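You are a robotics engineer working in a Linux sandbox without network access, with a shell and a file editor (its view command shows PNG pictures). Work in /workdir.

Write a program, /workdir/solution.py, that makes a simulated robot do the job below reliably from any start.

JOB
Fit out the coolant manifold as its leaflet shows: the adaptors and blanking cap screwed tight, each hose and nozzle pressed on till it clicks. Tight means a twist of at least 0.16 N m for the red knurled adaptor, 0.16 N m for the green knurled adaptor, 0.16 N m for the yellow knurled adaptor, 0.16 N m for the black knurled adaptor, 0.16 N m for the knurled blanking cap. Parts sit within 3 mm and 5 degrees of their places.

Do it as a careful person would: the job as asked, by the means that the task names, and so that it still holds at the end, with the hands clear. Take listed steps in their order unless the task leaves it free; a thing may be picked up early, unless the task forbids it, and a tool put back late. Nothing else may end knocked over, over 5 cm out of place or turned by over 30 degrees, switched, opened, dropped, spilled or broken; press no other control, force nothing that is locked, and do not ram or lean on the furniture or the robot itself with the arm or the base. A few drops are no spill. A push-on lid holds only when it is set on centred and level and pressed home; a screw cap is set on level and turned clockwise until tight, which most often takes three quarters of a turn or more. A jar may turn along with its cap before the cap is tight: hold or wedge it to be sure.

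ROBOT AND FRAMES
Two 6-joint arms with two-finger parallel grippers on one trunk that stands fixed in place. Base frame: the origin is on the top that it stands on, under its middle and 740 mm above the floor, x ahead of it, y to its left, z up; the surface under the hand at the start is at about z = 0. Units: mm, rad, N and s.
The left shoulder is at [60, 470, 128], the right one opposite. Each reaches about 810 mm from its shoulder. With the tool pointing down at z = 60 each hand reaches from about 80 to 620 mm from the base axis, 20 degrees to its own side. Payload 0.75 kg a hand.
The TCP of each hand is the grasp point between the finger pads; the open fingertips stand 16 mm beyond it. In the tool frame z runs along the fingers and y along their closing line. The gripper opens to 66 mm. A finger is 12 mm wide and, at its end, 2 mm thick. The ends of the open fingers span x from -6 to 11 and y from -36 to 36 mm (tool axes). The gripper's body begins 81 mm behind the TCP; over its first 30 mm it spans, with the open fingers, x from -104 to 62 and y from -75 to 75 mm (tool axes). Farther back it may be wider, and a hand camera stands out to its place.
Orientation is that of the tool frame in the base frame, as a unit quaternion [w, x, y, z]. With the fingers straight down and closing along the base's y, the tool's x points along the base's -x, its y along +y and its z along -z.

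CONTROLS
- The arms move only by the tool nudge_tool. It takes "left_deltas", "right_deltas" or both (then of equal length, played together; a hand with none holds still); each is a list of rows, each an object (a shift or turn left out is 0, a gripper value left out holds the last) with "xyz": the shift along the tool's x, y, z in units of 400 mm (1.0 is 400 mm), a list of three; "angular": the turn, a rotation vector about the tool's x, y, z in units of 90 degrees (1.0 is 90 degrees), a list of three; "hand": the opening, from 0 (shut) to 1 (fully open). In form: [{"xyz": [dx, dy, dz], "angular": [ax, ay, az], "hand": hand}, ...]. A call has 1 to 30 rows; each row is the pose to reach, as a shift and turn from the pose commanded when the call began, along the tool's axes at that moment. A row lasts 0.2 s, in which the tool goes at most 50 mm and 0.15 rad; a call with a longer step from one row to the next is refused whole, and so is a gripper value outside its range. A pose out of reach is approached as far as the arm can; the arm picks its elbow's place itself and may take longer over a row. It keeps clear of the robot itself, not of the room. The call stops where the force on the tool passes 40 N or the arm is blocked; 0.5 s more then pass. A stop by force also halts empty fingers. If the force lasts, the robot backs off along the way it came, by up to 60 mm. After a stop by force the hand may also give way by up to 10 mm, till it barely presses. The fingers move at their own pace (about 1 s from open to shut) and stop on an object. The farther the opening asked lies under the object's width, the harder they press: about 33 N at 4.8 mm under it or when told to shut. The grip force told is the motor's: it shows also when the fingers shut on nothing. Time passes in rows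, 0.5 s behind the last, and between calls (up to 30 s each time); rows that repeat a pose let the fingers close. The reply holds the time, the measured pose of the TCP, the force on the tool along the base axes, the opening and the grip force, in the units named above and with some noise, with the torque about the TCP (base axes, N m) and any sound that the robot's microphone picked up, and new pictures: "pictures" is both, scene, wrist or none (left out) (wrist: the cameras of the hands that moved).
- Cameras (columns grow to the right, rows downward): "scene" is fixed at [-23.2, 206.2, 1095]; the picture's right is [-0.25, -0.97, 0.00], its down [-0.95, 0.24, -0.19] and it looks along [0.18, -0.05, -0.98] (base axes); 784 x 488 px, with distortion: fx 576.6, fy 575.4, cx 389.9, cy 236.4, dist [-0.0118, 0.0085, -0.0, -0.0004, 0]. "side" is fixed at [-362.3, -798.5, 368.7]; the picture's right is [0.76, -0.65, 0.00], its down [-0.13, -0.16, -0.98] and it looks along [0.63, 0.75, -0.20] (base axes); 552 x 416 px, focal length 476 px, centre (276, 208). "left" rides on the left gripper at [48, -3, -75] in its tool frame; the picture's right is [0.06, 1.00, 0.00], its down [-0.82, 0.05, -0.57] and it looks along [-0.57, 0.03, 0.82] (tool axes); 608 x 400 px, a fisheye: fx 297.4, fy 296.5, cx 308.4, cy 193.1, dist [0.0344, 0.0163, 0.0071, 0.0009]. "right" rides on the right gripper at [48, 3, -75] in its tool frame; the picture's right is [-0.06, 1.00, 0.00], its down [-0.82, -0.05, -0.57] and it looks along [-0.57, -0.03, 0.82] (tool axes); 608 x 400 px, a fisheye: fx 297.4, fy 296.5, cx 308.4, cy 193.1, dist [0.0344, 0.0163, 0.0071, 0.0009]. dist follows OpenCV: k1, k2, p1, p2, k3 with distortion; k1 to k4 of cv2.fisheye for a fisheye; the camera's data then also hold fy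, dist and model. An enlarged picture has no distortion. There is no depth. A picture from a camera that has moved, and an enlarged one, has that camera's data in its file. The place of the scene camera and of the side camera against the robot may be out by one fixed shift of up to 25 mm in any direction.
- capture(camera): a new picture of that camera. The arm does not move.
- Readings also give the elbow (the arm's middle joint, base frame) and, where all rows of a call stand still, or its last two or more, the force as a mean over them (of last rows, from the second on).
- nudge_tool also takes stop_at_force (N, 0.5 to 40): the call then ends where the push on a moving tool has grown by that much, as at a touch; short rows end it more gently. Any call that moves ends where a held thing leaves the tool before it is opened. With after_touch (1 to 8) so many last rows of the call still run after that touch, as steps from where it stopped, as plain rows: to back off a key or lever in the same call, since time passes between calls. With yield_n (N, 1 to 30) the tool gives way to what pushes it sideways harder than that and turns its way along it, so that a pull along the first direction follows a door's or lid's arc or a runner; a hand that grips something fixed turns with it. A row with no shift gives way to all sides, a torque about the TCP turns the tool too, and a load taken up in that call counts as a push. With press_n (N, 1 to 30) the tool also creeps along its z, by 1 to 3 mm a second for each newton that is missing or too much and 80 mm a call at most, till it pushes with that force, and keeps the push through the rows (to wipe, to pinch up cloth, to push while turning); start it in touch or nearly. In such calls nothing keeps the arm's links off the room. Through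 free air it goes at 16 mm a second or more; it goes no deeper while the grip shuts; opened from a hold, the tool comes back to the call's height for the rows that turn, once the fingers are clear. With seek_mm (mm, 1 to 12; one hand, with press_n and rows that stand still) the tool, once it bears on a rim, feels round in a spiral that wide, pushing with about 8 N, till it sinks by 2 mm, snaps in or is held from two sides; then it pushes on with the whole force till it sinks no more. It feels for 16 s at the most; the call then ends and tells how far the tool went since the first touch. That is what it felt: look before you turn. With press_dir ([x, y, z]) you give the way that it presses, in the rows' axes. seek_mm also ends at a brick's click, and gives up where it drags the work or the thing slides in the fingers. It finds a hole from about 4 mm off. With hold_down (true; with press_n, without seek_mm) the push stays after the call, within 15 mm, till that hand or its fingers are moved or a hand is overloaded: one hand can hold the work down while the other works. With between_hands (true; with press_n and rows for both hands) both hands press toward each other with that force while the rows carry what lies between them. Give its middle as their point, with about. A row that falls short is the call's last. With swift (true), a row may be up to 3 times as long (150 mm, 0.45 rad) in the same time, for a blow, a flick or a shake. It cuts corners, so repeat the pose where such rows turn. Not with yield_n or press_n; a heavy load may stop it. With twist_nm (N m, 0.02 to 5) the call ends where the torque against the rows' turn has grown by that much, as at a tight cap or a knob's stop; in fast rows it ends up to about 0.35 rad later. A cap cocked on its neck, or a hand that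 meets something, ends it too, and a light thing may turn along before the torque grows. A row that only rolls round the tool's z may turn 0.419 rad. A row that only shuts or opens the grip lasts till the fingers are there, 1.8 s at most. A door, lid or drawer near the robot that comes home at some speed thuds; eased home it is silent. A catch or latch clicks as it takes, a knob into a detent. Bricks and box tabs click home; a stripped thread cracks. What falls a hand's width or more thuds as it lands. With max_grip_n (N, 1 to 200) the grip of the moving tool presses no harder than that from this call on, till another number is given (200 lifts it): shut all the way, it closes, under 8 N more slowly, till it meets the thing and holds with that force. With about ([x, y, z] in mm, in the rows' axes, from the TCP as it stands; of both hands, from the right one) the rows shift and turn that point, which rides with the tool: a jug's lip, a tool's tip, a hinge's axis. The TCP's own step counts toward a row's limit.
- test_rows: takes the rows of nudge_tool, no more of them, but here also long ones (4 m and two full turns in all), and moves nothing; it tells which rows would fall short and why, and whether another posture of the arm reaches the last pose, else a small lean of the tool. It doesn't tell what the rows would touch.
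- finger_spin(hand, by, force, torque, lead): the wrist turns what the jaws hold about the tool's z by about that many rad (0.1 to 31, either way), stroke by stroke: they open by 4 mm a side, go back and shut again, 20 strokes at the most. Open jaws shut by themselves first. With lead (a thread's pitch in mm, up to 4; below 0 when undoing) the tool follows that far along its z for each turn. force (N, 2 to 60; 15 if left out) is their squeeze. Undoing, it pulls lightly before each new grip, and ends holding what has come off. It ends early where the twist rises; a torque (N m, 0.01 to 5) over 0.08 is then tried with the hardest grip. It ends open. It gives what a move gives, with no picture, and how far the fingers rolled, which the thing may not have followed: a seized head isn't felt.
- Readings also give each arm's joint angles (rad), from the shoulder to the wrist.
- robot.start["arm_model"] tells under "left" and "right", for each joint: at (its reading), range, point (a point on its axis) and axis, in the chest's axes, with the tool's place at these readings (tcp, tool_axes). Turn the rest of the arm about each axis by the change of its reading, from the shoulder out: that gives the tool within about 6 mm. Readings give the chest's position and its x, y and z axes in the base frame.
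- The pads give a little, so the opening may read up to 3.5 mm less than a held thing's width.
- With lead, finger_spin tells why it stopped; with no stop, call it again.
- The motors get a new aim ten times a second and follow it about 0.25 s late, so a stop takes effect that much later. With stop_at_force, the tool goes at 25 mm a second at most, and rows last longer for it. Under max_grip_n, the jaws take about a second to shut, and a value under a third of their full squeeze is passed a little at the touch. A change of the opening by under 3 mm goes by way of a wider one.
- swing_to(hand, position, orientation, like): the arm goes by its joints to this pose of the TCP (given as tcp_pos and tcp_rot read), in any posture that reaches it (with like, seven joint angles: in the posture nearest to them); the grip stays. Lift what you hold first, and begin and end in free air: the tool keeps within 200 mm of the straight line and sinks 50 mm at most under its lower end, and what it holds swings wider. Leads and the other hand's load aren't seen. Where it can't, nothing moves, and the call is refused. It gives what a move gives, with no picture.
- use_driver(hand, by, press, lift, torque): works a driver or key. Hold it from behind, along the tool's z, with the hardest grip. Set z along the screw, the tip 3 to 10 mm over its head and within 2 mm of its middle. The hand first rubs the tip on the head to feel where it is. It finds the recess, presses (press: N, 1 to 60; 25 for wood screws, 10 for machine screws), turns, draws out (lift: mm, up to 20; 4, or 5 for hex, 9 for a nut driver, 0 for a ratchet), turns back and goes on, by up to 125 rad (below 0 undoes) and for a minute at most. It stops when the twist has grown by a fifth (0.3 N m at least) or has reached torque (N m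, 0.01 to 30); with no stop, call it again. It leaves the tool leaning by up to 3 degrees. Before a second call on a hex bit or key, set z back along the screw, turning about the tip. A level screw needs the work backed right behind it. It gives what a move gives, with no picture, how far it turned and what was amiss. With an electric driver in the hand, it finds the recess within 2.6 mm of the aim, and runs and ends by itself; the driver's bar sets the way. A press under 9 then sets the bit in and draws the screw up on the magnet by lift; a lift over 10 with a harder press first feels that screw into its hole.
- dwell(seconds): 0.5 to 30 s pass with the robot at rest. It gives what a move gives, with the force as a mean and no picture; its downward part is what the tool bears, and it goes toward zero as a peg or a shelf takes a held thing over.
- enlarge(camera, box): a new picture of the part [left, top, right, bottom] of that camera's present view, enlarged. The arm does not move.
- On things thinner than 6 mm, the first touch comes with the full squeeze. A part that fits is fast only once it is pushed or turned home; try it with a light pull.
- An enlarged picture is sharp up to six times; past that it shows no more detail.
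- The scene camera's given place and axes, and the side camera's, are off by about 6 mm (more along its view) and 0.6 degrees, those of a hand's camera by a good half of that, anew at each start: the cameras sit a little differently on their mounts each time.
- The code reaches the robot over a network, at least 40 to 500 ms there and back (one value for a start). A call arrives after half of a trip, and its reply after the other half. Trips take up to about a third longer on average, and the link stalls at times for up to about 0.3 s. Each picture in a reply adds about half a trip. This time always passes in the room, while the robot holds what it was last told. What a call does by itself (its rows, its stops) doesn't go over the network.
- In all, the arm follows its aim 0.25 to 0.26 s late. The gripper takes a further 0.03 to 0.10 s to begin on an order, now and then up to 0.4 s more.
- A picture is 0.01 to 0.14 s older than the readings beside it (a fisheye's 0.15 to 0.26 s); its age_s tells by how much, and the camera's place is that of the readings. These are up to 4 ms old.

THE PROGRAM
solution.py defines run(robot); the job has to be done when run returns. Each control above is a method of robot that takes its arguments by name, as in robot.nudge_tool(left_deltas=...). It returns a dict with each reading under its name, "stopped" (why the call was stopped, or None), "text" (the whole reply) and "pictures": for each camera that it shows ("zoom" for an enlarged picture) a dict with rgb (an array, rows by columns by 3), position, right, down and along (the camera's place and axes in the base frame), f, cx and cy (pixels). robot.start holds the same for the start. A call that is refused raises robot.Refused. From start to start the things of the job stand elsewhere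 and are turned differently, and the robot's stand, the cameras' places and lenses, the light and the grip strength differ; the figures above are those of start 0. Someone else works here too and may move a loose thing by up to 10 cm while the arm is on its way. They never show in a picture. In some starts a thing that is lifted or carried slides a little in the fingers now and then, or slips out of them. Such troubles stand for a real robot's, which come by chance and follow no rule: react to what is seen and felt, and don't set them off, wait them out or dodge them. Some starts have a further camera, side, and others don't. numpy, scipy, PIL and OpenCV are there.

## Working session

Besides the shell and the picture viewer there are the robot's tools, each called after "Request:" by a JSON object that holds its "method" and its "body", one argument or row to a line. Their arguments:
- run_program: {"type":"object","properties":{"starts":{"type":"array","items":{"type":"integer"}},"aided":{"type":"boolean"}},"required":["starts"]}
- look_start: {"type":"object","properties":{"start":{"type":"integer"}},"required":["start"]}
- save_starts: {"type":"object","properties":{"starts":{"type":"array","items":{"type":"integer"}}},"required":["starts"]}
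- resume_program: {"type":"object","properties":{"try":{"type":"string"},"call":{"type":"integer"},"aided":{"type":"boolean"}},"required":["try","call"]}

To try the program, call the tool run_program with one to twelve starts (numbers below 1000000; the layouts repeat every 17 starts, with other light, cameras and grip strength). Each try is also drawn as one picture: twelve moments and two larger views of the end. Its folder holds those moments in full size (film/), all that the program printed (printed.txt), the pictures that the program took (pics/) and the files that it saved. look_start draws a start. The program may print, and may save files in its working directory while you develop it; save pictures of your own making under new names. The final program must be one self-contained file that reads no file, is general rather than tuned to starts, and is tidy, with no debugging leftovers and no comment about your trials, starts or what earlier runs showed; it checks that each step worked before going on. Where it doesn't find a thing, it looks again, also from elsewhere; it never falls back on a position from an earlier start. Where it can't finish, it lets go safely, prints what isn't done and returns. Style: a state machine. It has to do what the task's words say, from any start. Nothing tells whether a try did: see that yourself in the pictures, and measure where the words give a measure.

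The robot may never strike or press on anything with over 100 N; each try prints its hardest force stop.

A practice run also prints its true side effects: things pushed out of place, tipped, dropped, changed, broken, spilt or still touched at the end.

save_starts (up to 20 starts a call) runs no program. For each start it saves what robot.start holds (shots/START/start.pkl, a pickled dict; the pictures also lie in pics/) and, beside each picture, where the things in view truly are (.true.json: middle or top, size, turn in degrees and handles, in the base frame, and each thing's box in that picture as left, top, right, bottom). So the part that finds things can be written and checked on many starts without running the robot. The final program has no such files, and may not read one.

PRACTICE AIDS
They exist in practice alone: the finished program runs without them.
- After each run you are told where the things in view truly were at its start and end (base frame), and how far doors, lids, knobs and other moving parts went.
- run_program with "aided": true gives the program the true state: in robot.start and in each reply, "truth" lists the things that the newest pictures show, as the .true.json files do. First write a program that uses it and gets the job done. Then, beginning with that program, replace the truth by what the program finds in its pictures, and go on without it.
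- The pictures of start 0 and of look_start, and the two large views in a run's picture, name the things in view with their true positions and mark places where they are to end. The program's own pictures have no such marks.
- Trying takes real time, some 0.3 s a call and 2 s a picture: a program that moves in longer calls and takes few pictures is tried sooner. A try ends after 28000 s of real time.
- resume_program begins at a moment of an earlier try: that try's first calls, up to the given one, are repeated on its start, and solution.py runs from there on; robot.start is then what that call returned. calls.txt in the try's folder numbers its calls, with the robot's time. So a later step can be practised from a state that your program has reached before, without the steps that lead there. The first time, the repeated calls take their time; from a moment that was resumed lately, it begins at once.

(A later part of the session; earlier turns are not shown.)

```bash
cd /workdir; cat src/30_model.py
```

```text
# ---------------------------------------------------------------- the model of the bench

class Estimate:
    """The unknown corrections to all frames, with their covariance."""

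    def __init__(self):
        self.x, self.cov = np.zeros(0), np.zeros((0, 0))

    def reserve(self, sigma):
        block = slice(len(self.x), len(self.x) + len(sigma))
        self.x, self.cov = np.pad(self.x, (0, len(sigma))), np.pad(self.cov, (0, len(sigma)))
        self.loosen(block, sigma)
        return block

    def loosen(self, block, sigma):
        """Add doubt: a standard deviation for each unknown, or rows that each move several together."""
        self.cov[block, block] += np.diag(np.square(sigma)) if np.ndim(sigma) == 1 else sigma.T @ sigma

    def fade(self, block, keep, sigma):
        """Keep only a share of what is known about a block; the rest returns to 0 +- sigma."""
        self.x[block] *= keep
        self.cov[block] *= keep
        self.cov[:, block] *= keep
        self.loosen(block, np.sqrt(1 - keep ** 2) * sigma)


def spread(shift, degrees):
    """Standard deviations of a pose: mm along, and degrees about, each axis."""
    return np.r_[np.broadcast_to(shift, 3), np.broadcast_to(degrees, 3) * DEG]


def twist_map(point):
    """Takes a twist about the base origin to the motion of a point and its rotation."""
    return np.block([[np.eye(3), -skew(point)], [np.zeros((3, 3)), np.eye(3)]])


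class Frame:
    """A pose on top of a parent frame, corrected by six unknowns in the parent's axes."""

    def __init__(self, estimate, base, sigma, parent=None):
        self.estimate, self.base, self.parent = estimate, base, parent
        self.block = estimate.reserve(sigma)

    def place(self, base, sigma, parent=None):
        self.base, self.parent = base, parent
        self.estimate.fade(self.block, 0, sigma)

    @property
    def local(self):
        return self.base.moved(self.estimate.x[self.block])

    @property
    def pose(self):
        return self.parent.pose @ self.local if self.parent else self.local

    def jacobian(self):
        """The frame's twist about the base origin for a change in each unknown."""
        if self.parent:
            jacobian, axes = self.parent.jacobian(), self.parent.pose.R
        else:
            jacobian, axes = np.zeros((6, len(self.estimate.x))), np.eye(3)
        jacobian[:, self.block] = twist_map(-self.pose.p) @ np.kron(np.eye(2), axes)
        return jacobian


class Thing(Frame):
    """A frame with a shape."""

    def __init__(self, estimate, shape, base, sigma, parent=None):
        super().__init__(estimate, base, sigma, parent)
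        self.shape = shape

    @property
    def middle(self):
        return self.pose.apply(self.shape.middle)


class Fixed:
    """A shape at a known place on a parent frame."""

    def __init__(self, shape, local, parent):
        self.shape, self.local, self.parent = shape, local, parent

    @property
    def pose(self):
        return self.parent.pose @ self.local

    def jacobian(self):
        return self.parent.jacobian()


class Part(Thing):
    """One of the parts; its status is 'lost', 'loose', 'held', 'seated' or 'fitted'."""

    def __init__(self, estimate, name, column, level):
        super().__init__(estimate, SHAPES[name], Pose(np.zeros(3)), np.zeros(6))
        self.name, self.column, self.level, self.status = name, column, level, "lost"
        self.tries, self.searches, self.turned = 0, 0, 0.0
        self.overlap = 9.0 if level else 5.8  # how far it sinks over its carrier's top when it is just set on


# ---------------------------------------------------------------- pictures

def balanced_lab(rgb):
    """Lab pixels, scaled so that the bench is a middle grey."""
    image = cv2.GaussianBlur(rgb.astype(np.float32) / 255, (0, 0), 0.7)
    some, grey = image[::4, ::4].reshape(-1, 3), np.full(3, 0.5, np.float32)
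    for limit in (0.2, 0.08):
        level = some / grey
        plain = (np.ptp(level, axis=1) < limit * level[:, 1]) & (abs(level[:, 1] - 1) < 0.45)
        if plain.sum() > 100:
            grey = np.median(some[plain], axis=0)
    return cv2.cvtColor(np.clip(image * (0.5 / grey), 0, 1), cv2.COLOR_RGB2LAB)


def camera_pose(shot):
    u, _, v = np.linalg.svd(np.stack([shot["right"], shot["down"], shot["along"]], 1))
    return Pose(shot["position"], u @ v)


class Lens:
    """The projection of a pinhole, distorted or fisheye camera."""

    def __init__(self, shot):
        self.focal, self.centre = vec(shot["f"], shot.get("fy", shot["f"])), vec(shot["cx"], shot["cy"])
        k = shot.get("dist", np.zeros(5))
        if shot.get("model") == "fisheye":
            self.angles = t = np.linspace(0, 1.6, 800)
            self.radii = t * np.polyval([k[3], k[2], k[1], k[0], 1], t * t)
        else:
            self.angles = np.linspace(0, 1.1, 4000)
            t = np.tan(self.angles)
            self.radii = t * np.polyval([k[4], k[1], k[0], 1], t * t)

    def project(self, points):
        off = np.maximum(np.hypot(points[..., 0], points[..., 1]), 1e-9)
        radius = np.interp(np.arctan2(off, points[..., 2]), self.angles, self.radii, right=99)
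        return self.centre + self.focal * points[..., :2] * (radius / off)[..., None]

    def rays(self, pixels):
        flat = (pixels - self.centre) / self.focal
        slant = np.interp(np.linalg.norm(flat, axis=-1), self.radii, self.angles)[..., None]
        return np.concatenate([unit(flat) * np.sin(slant), np.cos(slant)], -1)


def sample(image, pixels):
    flat = np.ascontiguousarray(pixels, np.float32).reshape(len(pixels), -1, 2)
    values = cv2.remap(image, flat, None, cv2.INTER_LINEAR, borderMode=cv2.BORDER_REPLICATE)
    return values.reshape(pixels.shape[:-1] + image.shape[2:])


def top_view(shots):
    """Scene pictures redrawn as one picture from the same place, looking straight down."""
    eye, scale = vec(*shots[0]["position"]), 1.4
    view = {"position": eye, "right": -Y, "down": -X, "along": -Z, "f": scale * eye[2],
            "cx": scale * (490 - eye[1]), "cy": scale * (680 - eye[0])}
    rows, columns = np.mgrid[:int(700 * scale), :int(1040 * scale)].astype(np.float32)
    bench = np.stack([680 - rows / scale, 490 - columns / scale, 0 * rows], -1)
    total, weights = 0, 0
    for shot in shots:
        lens, pose = Lens(shot), camera_pose(shot)
        pixels = np.vstack([lens.project(pose.local(strip)).astype(np.float32) for strip in np.array_split(bench, 20)])
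        margin = np.minimum(pixels, np.float32(shot["rgb"].shape[1::-1]) - 1 - pixels).min(-1)
        weight = (ramp(margin, 0, 20) * float(shot["f"]) ** 4)[..., None]
        total, weights = total + weight * sample(shot["rgb"], pixels), weights + weight
    return dict(view, rgb=total / np.maximum(weights, 1e-6), blank=weights[..., 0] == 0)


class Picture:
    """A picture with the camera's estimated pose and what stood in its way."""

    def __init__(self, shot, camera, arm=None):
        self.lab, self.lens, self.camera, self.arm = balanced_lab(shot["rgb"]), Lens(shot), camera, arm
        shown = np.pad(~shot.get("blank", np.zeros(self.lab.shape[:2], bool))[1:-1, 1:-1], 1)
        self.shown = cv2.erode(shown.astype(np.uint8), np.ones((9, 9)))
        self.pose, self.robot_spheres = camera.pose, []
        if arm:
            self.reading, self.opening = arm.joints.reading, arm.opening
        self.spheres, self.blocks = [], []

    def project(self, points):
        return self.lens.project(self.pose.local(points))

    def put_in_view(self, things):
        self.spheres = self.robot_spheres + [
            (thing, thing.pose.apply(thing.shape.spheres[0]), thing.shape.spheres[1])
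            for thing in things if isinstance(thing.shape, Lathe)]
        self.blocks = [(thing, thing.pose) for thing in things if isinstance(thing.shape, Block)]

    def sees(self, points, owner=None):
        """Which points are in the picture with nothing but their owner before them."""
        column, row = np.clip(self.project(points), 0, np.array(self.shown.shape[::-1]) - 1).astype(int).T
        free = self.shown[row, column] > 0
        if not free.any() or (owner and owner.shape is OpenFingers):
            return free
        eye = self.pose.p
        reach = np.linalg.norm(points - eye, axis=1)
        rays = (points - eye) / reach[:, None]
        others = [s for s in self.spheres if s[0] is not owner]
        if others:
            centres, radii = np.vstack([s[1] for s in others]) - eye, np.concatenate([s[2] for s in others])
            along = rays @ centres.T
            hit = ((centres ** 2).sum(1) - along ** 2 < (radii + 1) ** 2) & (along > 0)
            free &= ~(hit & (along < reach[:, None] + 0.3 * radii)).any(1)
        for thing, pose in self.blocks:
            if thing is not owner:
                free &= ~thing.shape.hides(pose.local(eye), pose.local(points))
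        if self.arm:
            mount, steps = self.camera.local, np.arange(20, 115, 4.0)
            path = mount.p + (rays @ self.pose.R @ mount.R.T)[:, None] * steps[:, None]
            free &= ~(inside_fingers(path, self.opening) & (steps < reach[:, None])).any(1)
        return free


class Sighting:
    """The outline of one shape as one picture should show it."""

    def __init__(self, picture, shape, pose, owner=None):
        self.picture, self.shape, self.middle = picture, shape, pose.apply(shape.middle)
        edges = transform_edges(shape.edges(pose.local(picture.pose.p)), pose)
        self.whole = len(edges)
        edges = edges[picture.sees(edges[:, :3], owner)] if len(edges) else edges
        self.points, self.normals, self.probes = edges[:, :3], edges[:, 3:6], edges[:, 6:]
        self.pixels = picture.project(self.points)
        step = 10 * (picture.project(self.points + 0.1 * self.normals) - self.pixels)
        self.across = unit(step)
        self.scale = np.median(np.linalg.norm(step, axis=1)) if len(edges) else 0.0
        self.grain = max(1.0, self.scale / 2)
        if len(edges):  # colours are fainter in the shade
            light = np.median(sample(picture.lab, self.pixels[:, None])[..., 0])
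            self.probes[:, 1:3] *= np.clip(62 / (light + 16), 1, 1.8)

    def __bool__(self):
        return bool(len(self.points) >= 6 and self.scale > 0.45)

    def contrast(self, pixels, half_width, some=slice(None)):
        """The colour step across the outline, were its points at these pixels; about 1 at a true edge."""
        across, probes = half_width * self.across[some, None], self.probes[some, None]
        step = sample(self.picture.lab, pixels - across) - sample(self.picture.lab, pixels + across)
        value = (step * probes[..., :3]).sum(-1)
        return np.where(probes[..., 3] > 0, abs(value), value)

    def scores(self, shifts, half_width):
        """How well the outline fits when shifted by each of these pixel offsets."""
        some = slice(None, None, len(self.points) // 40 + 1)
        contrast = self.contrast(self.pixels[some, None] + shifts, max(half_width, 1.5 * self.grain), some)
        return np.clip(contrast, -0.3, 1).mean(0)

    def find_edges(self, reach):
        """For each point, the pixel offset to the best edge near it, and how far to trust that."""
        reach = reach * self.grain
        offsets = np.linspace(-2.5, 2.5, 41) * reach
        value = self.contrast(self.pixels[:, None] + self.across[:, None] * offsets[:, None], self.grain)
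        peak = np.pad((value[:, 1:-1] >= value[:, 2:]) & (value[:, 1:-1] > value[:, :-2]), ((0, 0), (1, 1)))
        value = np.minimum(value, 1.5) * peak
        best = (value * np.exp(-0.2 * (offsets / reach) ** 2)).argmax(1)
        strength = ramp(value[np.arange(len(best)), best], 0.15, 0.5)
        return offsets[best], strength / (1 + (offsets[best] / reach) ** 4)

    def equations(self, offsets, trust, noise):
        """Normal equations for the shape's twist against the camera, with blur and model error taken out."""
        noise, lever = noise * self.grain, np.cross(self.points - self.middle, self.normals)
        rows = np.hstack([self.normals, lever, self.normals, lever, np.ones((len(lever), 1))])
        weight = trust * min(1, self.shape.spacing * self.scale / 3) * (self.scale / noise) ** 2
        h, b = rows.T * weight @ rows, rows.T * weight @ (offsets / self.scale)
        slack = 0.1 + 0.25 * noise / self.scale
        h[6:, 6:] += np.diag(np.r_[[slack] * 3, [slack / self.shape.size] * 3, 2 * slack] ** -2)
        share = np.linalg.solve(h[6:, 6:], h[6:, :6]).T
        about = twist_map(self.middle)
        return about.T @ (h[:6, :6] - share @ h[6:, :6]) @ about, about.T @ (b[:6] - share @ b[6:])

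    def support(self):
        """The share of the visible outline that the picture confirms."""
        return self.find_edges(1.2)[1].mean()


def absorb(estimate, picture, things):
    """Correct the estimate so that the things' outlines fit the picture."""
    prior, prior_cov = estimate.x.copy(), estimate.cov.copy()

    def sightings():
        picture.pose, own = picture.camera.pose, picture.camera.jacobian()
        picture.put_in_view(things)
        found = [(thing, Sighting(picture, thing.shape, thing.pose, thing)) for thing in things if thing.shape.colour]
        return [(thing, seen, thing.jacobian() - own) for thing, seen in found if seen]

    def solve(measured):
        h, b = np.zeros_like(prior_cov), np.zeros_like(prior)
        for motion, (h_twist, b_twist) in measured:
            h += motion.T @ h_twist @ motion
            b += motion.T @ b_twist
        gain = np.linalg.inv(np.eye(len(b)) + prior_cov @ h)
        estimate.x += gain @ (prior_cov @ b - (estimate.x - prior))
        estimate.cov = gain @ prior_cov
        estimate.cov = (estimate.cov + estimate.cov.T) / 2

    for _ in range(3):
        small = [entry for entry in sightings() if entry[1].shape.size < 60]
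        doubts = [pixel_doubt(seen, motion @ estimate.cov @ motion.T) for _, seen, motion in small]
        if max(doubts, default=0) < 2:
            break
        solve([(motion, seen.equations(seen.across @ shift, np.ones(len(seen.points)), 5.0))
               for (_, seen, motion), shift in zip(small, search(picture, small, doubts)) if shift is not None])
    for reach in (3, 2, 1.5, 1, 1):
        solve([(motion, seen.equations(*seen.find_edges(reach), 0.6 * reach)) for _, seen, motion in sightings()])
    picture.pose = picture.camera.pose
    picture.put_in_view(things)


def pixel_doubt(seen, cov):
    sight = unit(seen.middle - seen.picture.pose.p)
    sideways = (np.eye(3) - np.outer(sight, sight)) @ twist_map(seen.middle)[:3]
    return seen.scale * np.sqrt(max(np.linalg.eigvalsh(sideways @ cov @ sideways.T)[-1], 0))


def search(picture, entries, doubts):
    """Where each outline is in the picture, as a pixel shift; things on the bench shift together."""
    on_bench = [not (picture.arm and thing.parent is picture.arm.tool) for thing, _, _ in entries]
    bench_doubts = [doubt for doubt, flag in zip(doubts, on_bench) if flag]
    common = np.zeros(2)
    if bench_doubts and min(bench_doubts) > 5:
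        steps = np.arange(-27, 28) * 3.0
        shifts, votes = grid(steps, steps), 0
        for (_, seen, _), flag in zip(entries, on_bench):
            if flag:
                scores = seen.scores(shifts, 2.5).reshape(len(steps), -1).astype(np.float32)
                best_near = cv2.GaussianBlur(cv2.dilate(scores, np.ones((7, 7))), (0, 0), 1.5)
                votes = votes + np.sqrt(len(seen.points)) * best_near.ravel() ** 2
        common = shifts[np.argmax(votes * np.exp(-0.02 * (shifts ** 2).sum(1) / np.median(bench_doubts) ** 2))]
        doubts = [min(doubt, 6) if flag else doubt for doubt, flag in zip(doubts, on_bench)]
    found = []
    for (_, seen, _), doubt, flag in zip(entries, doubts, on_bench):
        steps = np.linspace(-1, 1, 25) * min(3 * doubt + 3, 42)
        shifts = grid(steps, steps)
        scores = seen.scores(shifts + flag * common, steps[1] - steps[0])
        best = np.argmax(scores * np.exp(-0.3 * (shifts ** 2).sum(1) / steps[0] ** 2))
        found.append(shifts[best] + flag * common if scores[best] > 0.5 else None)
    return found
```

```bash
cd /workdir; cat src/40_arm.py
```

```text
# ---------------------------------------------------------------- the arms

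UPPER_ARM, FOREARM, HAND_LENGTH, ELBOW_BEND = 305.9, 300.0, 200.0, 0.196
JOINT_LOW = vec(-3.05, -1.81, 0.42, -3.05, 0.3, -3.05)
JOINT_HIGH = vec(3.05, 1.22, 3.1, 3.05, 2.19, 3.05)
SAG = vec(0, -20, -6, 0, 0, 0) / 1000  # a joint's aim less its reading, were there no friction
PLAY = vec(2, 12, 4, 2, 2, 2) / 1000  # how far friction lets a joint trail its aim
STALL = 0.014  # the shoulder trails by this much more only if the hand is held up
SHOULDER, FINE_JOINTS = 1, vec(0, 1, 0, 1, 1, 0)
FULL_OPENING = 66.0
CONTACT = vec(1.5, 0, 10)  # where the pads bear on a part, in the tool frame

# A finger's cross-sections along the tool's z: its extent in x, and in y beyond half the opening.
FINGER_Z = vec(-81, -50, -15, 0, 16)
FINGER_X = vec(-32, -27, -12, -7, -1.5), vec(34, 30, 16, 12, 7.6)
FINGER_Y = vec(8, 5.6, 2.5, 1.2, 0), vec(38, 32, 16, 9, 2)


def finger_section(z):
    return [np.interp(z, FINGER_Z, side) for side in FINGER_X + FINGER_Y]


def inside_fingers(points, opening):
    x, y, z = points[..., 0], abs(points[..., 1]) - opening / 2, points[..., 2]
    back, front, inner, outer = finger_section(z)
    return (z < 18.5) & (x > back - 2) & (x < front + 2) & (y > inner - 1.5) & (y < outer + 2)


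@functools.lru_cache(64)
def hand_spheres(opening):
    """The fingers as bare points and the gripper's body and cameras as spheres, in the tool frame."""
    rows = []
    for z in (16, 11, 6, 0, -7, -15, -23, -32, -41, -50, -65):
        back, front, inner, outer = finger_section(z)
        rows += [(x, side * (opening / 2 + y), z, 0) for side in (-1, 1) for y in (inner, outer)
                 for x in np.linspace(back, front, 3 if z > -20 else 5)]
    rows += [(x, y, -94, 14) for x in (-20, 0, 20) for y in np.linspace(-62, 62, 7)]
    rows += [(50, y, z, 15) for y in (-12, 12) for z in (-79, -100)]
    rows += [(x, y, z, 17) for x in (-88, -65, -42) for y in (-12, 12) for z in (-110, -135)]
    rows += [(0, 0, z, 42) for z in (-125, -160, -200)]
    rows = np.array(rows, float)
    return rows[:, :3], rows[:, 3]


class Joints:
    """An arm's kinematics; as a frame, the tool's pose from the joint readings and their unknown offsets."""

    def __init__(self, estimate, shoulder):
        self.estimate, self.shoulder, self.reading = estimate, shoulder, None
        self.block = estimate.reserve(vec(1.5, 1.5, 1.5, 2.5, 2.5, 2.5) * DEG)

    @property
    def offsets(self):
        return self.estimate.x[self.block]

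    @property
    def pose(self):
        return self.forward(self.reading + self.offsets)

    def chain(self, q):
        """The six joint axes, a point on each, and the tool's pose."""
        waist = turn(Z * q[0])
        elbow = self.shoulder + waist @ turn(Y * (q[1] + ELBOW_BEND))[:, 2] * UPPER_ARM
        forearm = waist @ turn(Y * (q[1] + q[2]))
        wrist = elbow + forearm[:, 2] * FOREARM
        hand = forearm @ turn(Z * q[3]) @ turn(Y * q[4])
        axes = np.array([Z, waist[:, 1], waist[:, 1], forearm[:, 2], hand[:, 1], hand[:, 2]])
        points = np.array([self.shoulder, self.shoulder, elbow, wrist, wrist, wrist])
        return axes, points, Pose(wrist + hand[:, 2] * HAND_LENGTH, hand @ turn(Z * q[5]))

    def forward(self, q):
        return self.chain(q)[2]

    def inverse(self, pose):
        """Joint angles for a pose; out of reach, those of the stretched arm."""
        w = pose.p - pose.axis * HAND_LENGTH - self.shoulder
        waist = np.arctan2(w[1], w[0])
        elbow = np.arccos(np.clip((w @ w - UPPER_ARM ** 2 - FOREARM ** 2) / (2 * UPPER_ARM * FOREARM), -1, 1))
        lift = (np.arctan2(np.hypot(w[0], w[1]), w[2])
                - np.arctan2(FOREARM * np.sin(elbow), UPPER_ARM + FOREARM * np.cos(elbow)))
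        m = (turn(Z * waist) @ turn(Y * (lift + elbow))).T @ pose.R
        return vec(waist, lift - ELBOW_BEND, elbow + ELBOW_BEND, np.arctan2(m[1, 2], m[0, 2]),
                   np.arccos(np.clip(m[2, 2], -1, 1)), np.arctan2(m[2, 1], -m[2, 0]))

    def jacobian(self):
        axes, points, _ = self.chain(self.reading + self.offsets)
        jacobian = np.zeros((6, len(self.estimate.x)))
        jacobian[:, self.block] = np.vstack([np.cross(points, axes).T, axes.T])
        return jacobian

    def link_spheres(self, q):
        _, points, _ = self.chain(q)
        steps = np.linspace(0, 1, 7)[:, None]
        centres = np.vstack([points[k] + steps * (points[k + 1] - points[k]) for k in (1, 2)])
        return centres[4:], np.repeat([55.0, 40.0], len(steps))[4:]

    def between(self, start, end, shift, swing):
        """Evenly spaced angles after start and up to end, the tool moving by no more than these steps."""
        poses = [self.forward(q) for q in np.linspace(start, end, 9)]
        pace = max(max(np.linalg.norm(b.p - a.p) / shift, np.linalg.norm(rotvec(a.R.T @ b.R)) / swing)
                   for a, b in zip(poses, poses[1:]))
        return list(np.linspace(start, end, int(max(8 * pace, abs(end - start).max() / swing)) + 2)[1:])


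class Trouble(Exception):
    """A step did not go as planned."""


class Link:
    """The robot's controls, with an ear for parts that click home or pop off again."""

    def __init__(self, robot):
        self.robot, self.start, self.clicks, self.pops = robot, robot.start, 0, 0

    def call(self, control, **arguments):
        try:
            reply = getattr(self.robot, control)(**arguments)
        except self.robot.Refused as refusal:
            raise Trouble(str(refusal)) from refusal
        for line in reply["text"].splitlines():
            if line.startswith("heard"):
                self.clicks += line.count("snap")
                self.pops += line.count("pop")
        return reply


class Arm:
    """One arm: what it reads, what it was last told, and the frames that ride on it."""
    FLEX = spread(0.7, 0.15)

    def __init__(self, link, estimate, name):
        self.link, self.estimate, self.name = link, estimate, name
        self.side = 1 if name == "left" else -1
        self.joints = Joints(estimate, vec(60, 470 * self.side, 128.2))
        self.read(link.start)
        self.tool = Frame(estimate, Pose(np.zeros(3)), self.FLEX, self.joints)
        mount = self.joints.pose.inverse() @ camera_pose(link.start["pictures"][name])
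        self.mount = Pose(vec(48, -3 * self.side, -75), mount.R)
        self.camera = Frame(estimate, self.mount, spread(4, 0.35), self.tool)
        self.fingers = Thing(estimate, OpenFingers, Pose(np.zeros(3)), spread(0.3, 0.1), self.tool)
        self.last_seen = self.aim = self.joints.reading
        self.trail = np.zeros(6)

    def read(self, reply):
        """The joint angles, refined so that they give the finer position reading."""
        reading = np.delete(reply[self.name + "_joint angles"], 2) * vec(-self.side, 1, 1, -self.side, 1, -self.side)
        axes, points, pose = self.joints.chain(reading)
        motion = np.cross(axes, pose.p - points).T
        self.joints.reading = reading + np.linalg.pinv(motion) @ (reply[self.name + "_tcp_pos"] - pose.p)
        self.opening = reply[self.name + "_opening"]

    def picture(self, shot):
        self.joints.reading = self.joints.inverse(camera_pose(shot) @ self.mount.inverse())
        return Picture(shot, self.camera, self)

    def recall(self, picture):
        """Take up the posture of a picture; the farther from the last, the less is known of the flex."""
        self.joints.reading = picture.reading
        change = np.linalg.norm(picture.reading - self.last_seen)
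        self.estimate.fade(self.tool.block, 0.95 * np.exp(-change / 0.4), self.FLEX)
        self.last_seen = picture.reading

    def spheres(self):
        centres, radii = self.joints.link_spheres(self.joints.reading + self.joints.offsets)
        hand, hand_radii = hand_spheres(self.opening)
        return self, np.vstack([centres, self.tool.pose.apply(hand)]), np.r_[radii, hand_radii + 12]

    def solve(self, tool, margin=0.0):
        """The readings at which the tool truly has this pose, or None if the arm can't take it."""
        reading = self.joints.inverse(tool @ self.tool.local.inverse()) - self.joints.offsets
        return reading if (reading > JOINT_LOW + margin).all() and (reading < JOINT_HIGH - margin).all() else None

    def reach(self, tool):
        reading = self.solve(tool)
        if reading is None:
            raise Trouble("a pose is out of reach")
        return reading

    def raised(self, reading, rise):
        """A posture with the hand higher, and drawn in if the arm is too short for that."""
        pose = self.joints.forward(reading).shifted(Z * rise)
        wrist = pose.p - pose.axis * HAND_LENGTH - self.joints.shoulder
        room = np.sqrt(max(595 ** 2 - wrist[2] ** 2, 1)) / np.linalg.norm(wrist[:2])
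        pose = pose.shifted(wrist * (X + Y) * min(room - 1, 0))
        higher = reading + wrap(self.joints.inverse(pose) - reading)
        return np.clip(higher, JOINT_LOW, JOINT_HIGH) if rise else reading

    def fine_step(self, reading, point, shift):
        """The change of angles that shifts a point of the tool with the waist and the elbow left at rest."""
        axes, points, pose = self.joints.chain(reading + self.joints.offsets)
        motion = np.cross(axes, pose.apply(point) - points).T * FINE_JOINTS
        change = np.linalg.solve(motion.T @ motion + 25 ** 2 * np.eye(6), motion.T @ shift)
        change[5] = -(change @ axes) @ axes[5]
        return change

    def above(self, tool, height):
        """The pose over this one from which fine steps lead down to it."""
        reading = self.reach(tool)
        reading = reading + self.fine_step(reading, CONTACT, Z * height)
        return self.joints.forward(reading + self.joints.offsets) @ self.tool.local

    def nudge(self, rows, **options):
        reply = self.link.call("nudge_tool", **{self.name + "_deltas": rows}, **options)
        self.read(reply)
        if reply["stopped"] or "press_n" in options:
            self.aim, self.trail = self.joints.reading, np.clip(-SAG, -PLAY, PLAY)
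        if reply["stopped"] and not options:
            raise Trouble(reply["stopped"])
        return reply

    def send(self, aims):
        for first in range(0, len(aims), 24):
            base, some = self.joints.forward(self.aim).inverse(), aims[first:first + 24]
            self.aim = some[-1]
            self.nudge([{"xyz": (step.p / 400).tolist(), "angular": (rotvec(step.R) / (np.pi / 2)).tolist()}
                        for step in (base @ self.joints.forward(aim) for aim in some)])

    def follow(self, readings):
        """Move through these readings, taking up a joint's play wherever it turns round."""
        last, aims = self.joints.reading, []
        self.aim = last + SAG + self.trail
        for reading in readings:
            self.trail = self.trail + (np.sign(reading - last) * PLAY - self.trail) * ramp(abs(reading - last), 0, 0.005)
            aims.append(reading + SAG + self.trail)
            last = reading
        self.send(aims)
        self.trail = np.clip(aims[-1] - SAG - self.joints.reading, -PLAY, PLAY)

    def ease(self, change):
        """Change the joints' aims by a little; returns how far the joints went."""
        before = self.joints.reading
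        self.send([self.aim + change])
        self.trail = np.clip(self.trail + change - (self.joints.reading - before), -PLAY, PLAY)
        return self.joints.reading - before

    def travel(self, postures):
        readings = [self.joints.reading]
        for posture in postures:
            readings += self.joints.between(readings[-1], posture, 32, 0.1) + [posture]
        self.follow(readings[1:])

    def settle(self, tool, tolerance, point=CONTACT):
        """Bring a point of the tool over its place: roughly with the whole arm, then finely with the wrist."""
        for attempt in range(7):
            now = self.tool.pose
            error = tool.apply(point) - now.apply(point)
            sideways = np.linalg.norm(error[:2])
            if attempt < 3 and (sideways > 4 or abs(error[2]) > 5 or angle(now.axis, tool.axis) > 2 * DEG):
                self.glide(tool)
            elif sideways > tolerance:
                self.ease(np.clip(self.fine_step(self.joints.reading, point, error * (X + Y)), -0.04, 0.04))

    def glide(self, tool):
        """Go to a pose near by, slowly and in a straight line."""
        start = self.tool.pose
        twist = np.r_[tool.p - start.p, rotvec(tool.R @ start.R.T)]
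        count = int(max(np.linalg.norm(twist[:3]) / 7, np.linalg.norm(twist[3:]) / 0.04)) + 1
        readings = [self.solve(start.moved(twist * k / count)) for k in range(1, count)]
        readings = [self.joints.reading] + [q for q in readings if q is not None] + [self.reach(tool)]
        self.follow([q for a, b in zip(readings, readings[1:]) for q in self.joints.between(a, b, 20, 0.08)])

    def lift(self, rise):
        """Go straight up, as far as the arm can."""
        start, reading = self.tool.pose, self.joints.reading
        readings = [self.solve(start.shifted(Z * z)) for z in np.r_[2, 5, 10:rise:10, rise]]
        readings = list(itertools.takewhile(lambda q: q is not None and abs(q - reading).max() < 1.5, readings))
        if readings:
            self.follow(readings + readings[-1:])

    def lower(self, tool, point=CONTACT, unsteered=0.0):
        """Creep down to a pose until the hand is there or is held up; returns the height that is left."""
        goal, lag, under_way = tool.apply(point), 0.0, False
        error = goal - self.tool.pose.apply(point)
        while error[2] < -1 and lag < STALL + 3 * PLAY[SHOULDER] * (not under_way):
            shift = 0.7 * error * (X + Y) * (-error[2] > unsteered) + Z * np.clip(error[2] / 4, -5, -2.2)
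            change = np.clip(self.fine_step(self.joints.reading, point, shift), -0.04, 0.04)
            lag += change[SHOULDER]
            change[SHOULDER] += 0.7 * (PLAY - self.trail)[SHOULDER] * (not under_way)
            went = self.ease(change)[SHOULDER]
            last, error = error, goal - self.tool.pose.apply(point)
            lever = np.linalg.norm((goal - self.joints.shoulder)[:2])
            if under_way:
                lag = max(lag - (error[2] - last[2]) / lever, 0)
            elif went > 0.003:
                lag, under_way = 0.0, True
        if error[2] < -1:
            self.relax()
        return -error[2]

    def relax(self):
        """Take off a downward push, by less than would turn it into a pull."""
        self.ease(-STALL * np.eye(6)[SHOULDER])

    def grip(self, opening):
        self.nudge([{"hand": opening / FULL_OPENING}] * 2)

    def roll(self, by, **options):
        """Turn the hand about its own axis, clockwise as seen from behind."""
        steps = np.linspace(0, by, int(abs(by) / 0.35) + 2)[1:]
        self.aim = self.aim + vec(0, 0, 0, 0, 0, by)
        return self.nudge([{"angular": [0, 0, step / (np.pi / 2)]} for step in steps], **options)

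    def twist(self, by):
        """Turn the hand on by a little and hold it there; returns the torque against it."""
        self.aim = self.aim + vec(0, 0, 0, 0, 0, by)
        reply = self.nudge([{"angular": [0, 0, by / (np.pi / 2)]}] * 4)
        return -self.joints.forward(self.joints.reading).axis @ reply[self.name + "_ft_torque"]
```

```bash
cd /workdir; cat src/60_plan.py
```

```text
# ---------------------------------------------------------------- planning

SPINS = [Pose(np.zeros(3), turn(Z * k * 15 * DEG)) for k in range(24)]
DETOUR_COST = 3.0
NO_LOAD = np.zeros((0, 3))
LYING_SLANTS = {"cone nozzle": 109, "needle nozzle": 104, "stub nozzle": 111, "flare nozzle": 82}


class Hold:
    """A way for a part to sit between the fingers: gripped at a height, its axis leaning against the tool's."""

    def __init__(self, part, height, lean, cost):
        self.local = Pose(CONTACT, turn(Y * (np.pi + lean))) @ Pose(-Z * height)
        self.width, self.cost = 2 * part.shape.radius_at(height), cost
        self.firm = self.width > 20


def holds(part):
    """Collars are gripped for choice; in a tight corner an adaptor can be taken by its ball."""
    if part.level == 1:
        heights = [(10, 0), (7 + HOSE_LINK, 0.25), (7 + 2 * HOSE_LINK, 0.5)][:int(part.shape.height / 26)]
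    else:
        heights = [(10, 0), (12.5, 0.25), (15, 0.8)] + [(27, 1)] * ("adaptor" in part.name)
    slant = angle(part.pose.axis, Z)
    return [Hold(part, height, lean, cost) for height, cost in heights
            for lean in np.arange(-135, 136, 15) * DEG if abs(abs(lean) - slant) < 65 * DEG]


def loose_opening(part):
    return 2 * part.shape.radius + 12


class Move:
    """A tool pose that is reached from straight above, with the part's pose in the tool and on the bench."""

    def __init__(self, arm, local, target, opening, cost=0.0):
        self.arm, self.local, self.target, self.opening = arm, local, target, opening
        self.tool, self.rise, self.hold, self.onto_carrier = target @ local.inverse(), 48.0, None, False
        self.slant = np.arccos(np.clip(-self.tool.axis[2], -1, 1))
        self.cost = cost + 1.5 * (self.slant / (45 * DEG)) ** 1.5

    @property
    def start(self):
        return self.tool.shifted(Z * self.rise)


class Planner:
    """Chooses grips, places and routes that keep clear of everything on the bench as it now stands."""
    HORIZON = 25.0

    def __init__(self, bench, to_come=()):
        self.bench, self.solids = bench, [(thing, thing.pose) for thing in bench.solids() + list(to_come)]
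        skins = [pose.apply(thing.shape.skin) for thing, pose in self.solids]
        self.low, self.high = (np.array([extreme(skin, 0) for skin in skins]) for extreme in (np.min, np.max))

    def gaps(self, centres, radii, ignore=()):
        """Each sphere's distance from the nearest solid, up to the horizon."""
        gaps, pad = np.full(len(centres), self.HORIZON), (radii + self.HORIZON)[:, None]
        low, high = centres - pad, centres + pad
        for k in np.flatnonzero((self.low < high.max(0)).all(1) & (self.high > low.min(0)).all(1)):
            thing, pose = self.solids[k]
            near = ((low < self.high[k]) & (high > self.low[k])).all(1)
            if thing not in ignore and near.any():
                gaps[near] = np.minimum(gaps[near], thing.shape.distance(pose.local(centres[near])) - radii[near])
        return gaps

    def tightness(self, move, ignore):
        """What little room and a stretched arm add to a move's cost; None if it can't be made."""
        arm, tool = move.arm, move.tool
        centres, radii = hand_spheres(move.opening)
        centres, radii = tool.apply(centres), radii + 4 * (radii > 0)
        headroom = (centres[:, 2] - radii).min()
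        if move.slant > 80 * DEG or headroom < 1:
            return None
        readings = [arm.solve(pose, 0.12) for pose in (tool, move.start)]
        if any(reading is None for reading in readings) or abs(readings[0] - readings[1]).max() > 1:
            return None
        clearance = self.gaps(centres, radii, ignore).min()
        if clearance > 1:
            lifts = np.arange(9, move.rise, 9)
            links, link_radii = arm.joints.link_spheres(readings[0] + arm.joints.offsets)
            clearance = min(clearance, self.gaps(np.vstack([centres + Z * z for z in lifts] + [links]),
                                                 np.r_[np.tile(radii, len(lifts)), link_radii], ignore).min())
        if clearance <= 1:
            return None
        return (max(7 / clearance - 0.5, 0) + max(0.6 / headroom - 0.15, 0)
                + 0.5 * ramp(readings[1][2], 0.9, 0.5) + 0.03 * abs(readings[0][5]))

    def ranked(self, moves, ignore=(), limit=np.inf):
        """The moves that can be made, the cheapest first; each is checked only when its turn could come."""
        queue = sorted((move.cost, k, False, move) for k, move in enumerate(moves))
        while queue and queue[0][0] < limit:
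            _, k, checked, move = heapq.heappop(queue)
            if checked:
                yield move
            elif (tightness := self.tightness(move, ignore)) is not None:
                move.cost += tightness
                heapq.heappush(queue, (move.cost, k, True, move))

    def best(self, moves, part, limit=np.inf):
        """The cheapest of these moves with the part in the hand."""
        return next(self.ranked(moves, [part], limit), None)

    def picks(self, part, limit=np.inf):
        """The ways to take a part, the best first, each arm and hold once."""
        pose, top, moves, seen = axis_frame(part.pose.p, part.pose.axis), self.bench.top(part), [], set()
        for arm, hold, spin in itertools.product(self.bench.arms, holds(part), SPINS):
            widths = [2 * part.shape.radius] + [hold.width] * (not hold.firm)
            for width, room in itertools.product(widths, (20, 10)):
                move = Move(arm, hold.local, pose @ spin, width + room, hold.cost)
                move.rise, move.hold = max(50, top + 34 - move.tool.p[2]), hold
                moves.append(move)
        for move in self.ranked(moves, limit=limit):
            if (move.arm, move.hold) not in seen:
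                seen.add((move.arm, move.hold))
                yield move

    def regrip(self, part):
        """The best grip on a part that sits on its carrier, with the shut fingers clear of the rest of the stack."""
        centres, radii = hand_spheres(2 * part.shape.r[0] - 3)
        return next((move for move in self.picks(part)
                     if self.gaps(move.tool.apply(centres), radii, [part]).min() > 2), None)

    def fit(self, arm, part, local, limit=np.inf):
        """Onto the carrier; a hand that leans far can't be steered finely."""
        seat, steep = self.bench.seat_pose(part), 10 * ramp(angle(local.axis, -Z), 50 * DEG, 60 * DEG)
        move = self.best((Move(arm, local, seat @ spin, loose_opening(part), steep) for spin in SPINS), part, limit)
        if move:
            move.onto_carrier = True
        return move

    def fitter(self, part):
        """The arm nearest to a part's port."""
        port = self.bench.ports[part.column].pose.p
        return min(self.bench.arms, key=lambda arm: np.linalg.norm(arm.joints.shoulder - port))

    @functools.lru_cache(8)
    def free_spots(self, arm, part):
        """Open places on the bench for a part, the best for this arm and the part's fitter first."""
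        spots = grid(np.arange(140, 500, 15), np.arange(-300, 330, 15), [8])
        room = self.gaps(spots, np.full(len(spots), 45.0), [part]) + 45
        from_manifold = MANIFOLD.distance(self.bench.manifold.pose.local(spots))
        cost = 60 / np.maximum(room, 1) + 9 * (room < 28) + 9 * (from_manifold < 60)
        cost += np.linalg.norm(spots - part.pose.p, axis=1) / 600
        for user, weight in ((arm, 1), (self.fitter(part), 3)):
            stretch = np.linalg.norm((spots - user.joints.shoulder)[:, :2], axis=1)
            cost += weight * (ramp(stretch, 540, 620) + ramp(stretch, 270, 200))
        chosen = []
        while len(chosen) < 4 and cost.min() < 9:
            chosen.append((spots[cost.argmin()] * (X + Y), 0.5 * cost.min()))
            cost[np.linalg.norm(spots - spots[cost.argmin()], axis=1) < 40] = 9
        return chosen

    @functools.lru_cache(8)
    def resting_places(self, arm, part):
        """Poses on the bench with their costs: upright, so nearly upright that the part rights itself, or lying."""
        shape, places = part.shape, []
        tilts = [(0, 0)] + [(12, 0.5), (24, 1.5)] * (part.level != 1)
        lying = LYING_SLANTS.get(part.name, 90) * DEG
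        for (spot, spot_cost), spin in itertools.product(self.free_spots(arm, part), SPINS[::2]):
            for slant, cost in [(tilt * DEG, cost) for tilt, cost in tilts] + [(lying, None)]:
                axis = spin.R @ turn(Y * slant)[:, 2]
                pose = Pose(spot - axis * (X + Y) * shape.height / 2 + Z * shape.depth(axis), spin.R @ turn(Y * slant))
                cost = self.lying_cost(part, pose) if cost is None else cost
                if cost < np.inf:
                    places += [(each, cost + spot_cost) for each in [pose, pose @ SPINS[12]][:1 + (slant > 0)]]
        return places

    def lying_cost(self, part, pose):
        """What it would cost to take a part that lies so in a hold that can stand it up."""
        if self.gaps(pose.apply(part.shape.skin), np.zeros(len(part.shape.skin)), [part]).min() < 12:
            return np.inf
        leans = (60, 75) if part.level == 2 else (45,)
        next_holds = [Hold(part, 10, sign * lean * DEG, lean / 12 - 2) for lean in leans for sign in (-1, 1)]
        move = self.best((Move(self.fitter(part), hold.local, pose @ spin, loose_opening(part), hold.cost)
                          for hold in next_holds for spin in SPINS[::12]), part)
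        return DETOUR_COST + part.tries + move.cost if move else np.inf

    def set_down(self, arm, part, local, limit=np.inf):
        return self.best((Move(arm, local, pose, loose_opening(part), cost)
                          for pose, cost in self.resting_places(arm, part)), part, limit)

    def plan(self, part, aside=False):
        """The best grip for taking a part to its place or, by a detour or to put it aside, to the bench."""
        best, best_cost = (None, None), np.inf
        for onward, detour in ((self.fit, 0), (self.set_down, DETOUR_COST))[aside:]:
            for pick in self.picks(part, best_cost - detour):
                limit = best_cost - detour - pick.cost
                if limit <= 0:
                    break
                move = (pick.hold.firm or detour) and onward(pick.arm, part, pick.local, limit)
                if move and self.route(pick.arm, pick.arm.reach(pick.start), pick.arm.reach(move.start),
                                       pick.opening, pick.local.apply(part.shape.skin)):
                    best, best_cost = (pick, move), pick.cost + move.cost + detour
        return best

    def gets_hemmed_in(self, part):
        """Whether a part beside the manifold will be much harder to take by the time that its turn comes."""
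        bench = self.bench
        if MANIFOLD.distance(bench.manifold.pose.local(part.middle)) > 50:
            return False
        to_come = [bench.as_fitted(other) for other in bench.parts.values()
                   if other.status != "fitted" and other.level <= part.level and other is not part]
        now = next(self.picks(part, 6), None)
        return bool(now) and not any(Planner(bench, to_come).picks(part, max(now.cost + 0.3, 1.3)))

    def in_the_way(self, part):
        """The loose parts that the hand would strike as it screws this part on."""
        centres, radii = hand_spheres(loose_opening(part))
        tool = self.bench.seat_pose(part) @ tool_down(Z * 15, 0)
        sweep = np.vstack([(tool @ spin).apply(centres) for spin in SPINS])
        return [other for other in self.bench.parts_that_are("loose") if other is not part and
                (other.shape.distance(other.pose.local(sweep)) - np.tile(radii, len(SPINS))).min() < 6]

    def clearance(self, arm, reading, opening, load=NO_LOAD):
        """How near the arm, with the points of a load in its tool frame, is to anything; and where the tool is."""
        tool = arm.joints.forward(reading + arm.joints.offsets)
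        hand, hand_radii = hand_spheres(round(opening))
        links, link_radii = arm.joints.link_spheres(reading + arm.joints.offsets)
        centres = np.vstack([tool.apply(hand), links, tool.apply(load)])
        radii = np.r_[hand_radii, link_radii, np.zeros(len(load))]
        return min(self.gaps(centres, radii).min(), (centres[:, 2] - radii).min()), tool.p

    def route(self, arm, start, goal, opening, load):
        """Postures that lead to the goal, as low as they can pass over things; None if there are none."""
        ends = [self.clearance(arm, reading, opening, load) for reading in (start, goal)]

        def clear(a, b):
            for reading in arm.joints.between(a, b, 14, 0.1):
                clearance, p = self.clearance(arm, reading, opening, load)
                if clearance < min([margin] + [c - 3 + widening * np.linalg.norm(p - end) for c, end in ends]):
                    return False
            return True

        rises = (0, 30, 65, 110, 170, 240)
        for margin, widening in ((22, 0.2), (15, 0.06), (10, 0.02)):
            ups = [q for q in (arm.raised(start, rise) for rise in rises) if clear(start, q)]
            downs = [q for q in (arm.raised(goal, rise) for rise in rises) if clear(q, goal)]
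            for i, j in sorted(itertools.product(range(len(ups)), range(len(downs))), key=sum):
                if clear(ups[i], downs[j]):
                    corners = [q for q in (ups[i], downs[j]) if q is not start and q is not goal] + [goal]
                    pace = (500, 9) if margin > 20 else (20, 0.1)
                    return [q for a, b in zip([start] + corners, corners) for q in arm.joints.between(a, b, *pace)]
        return None
```

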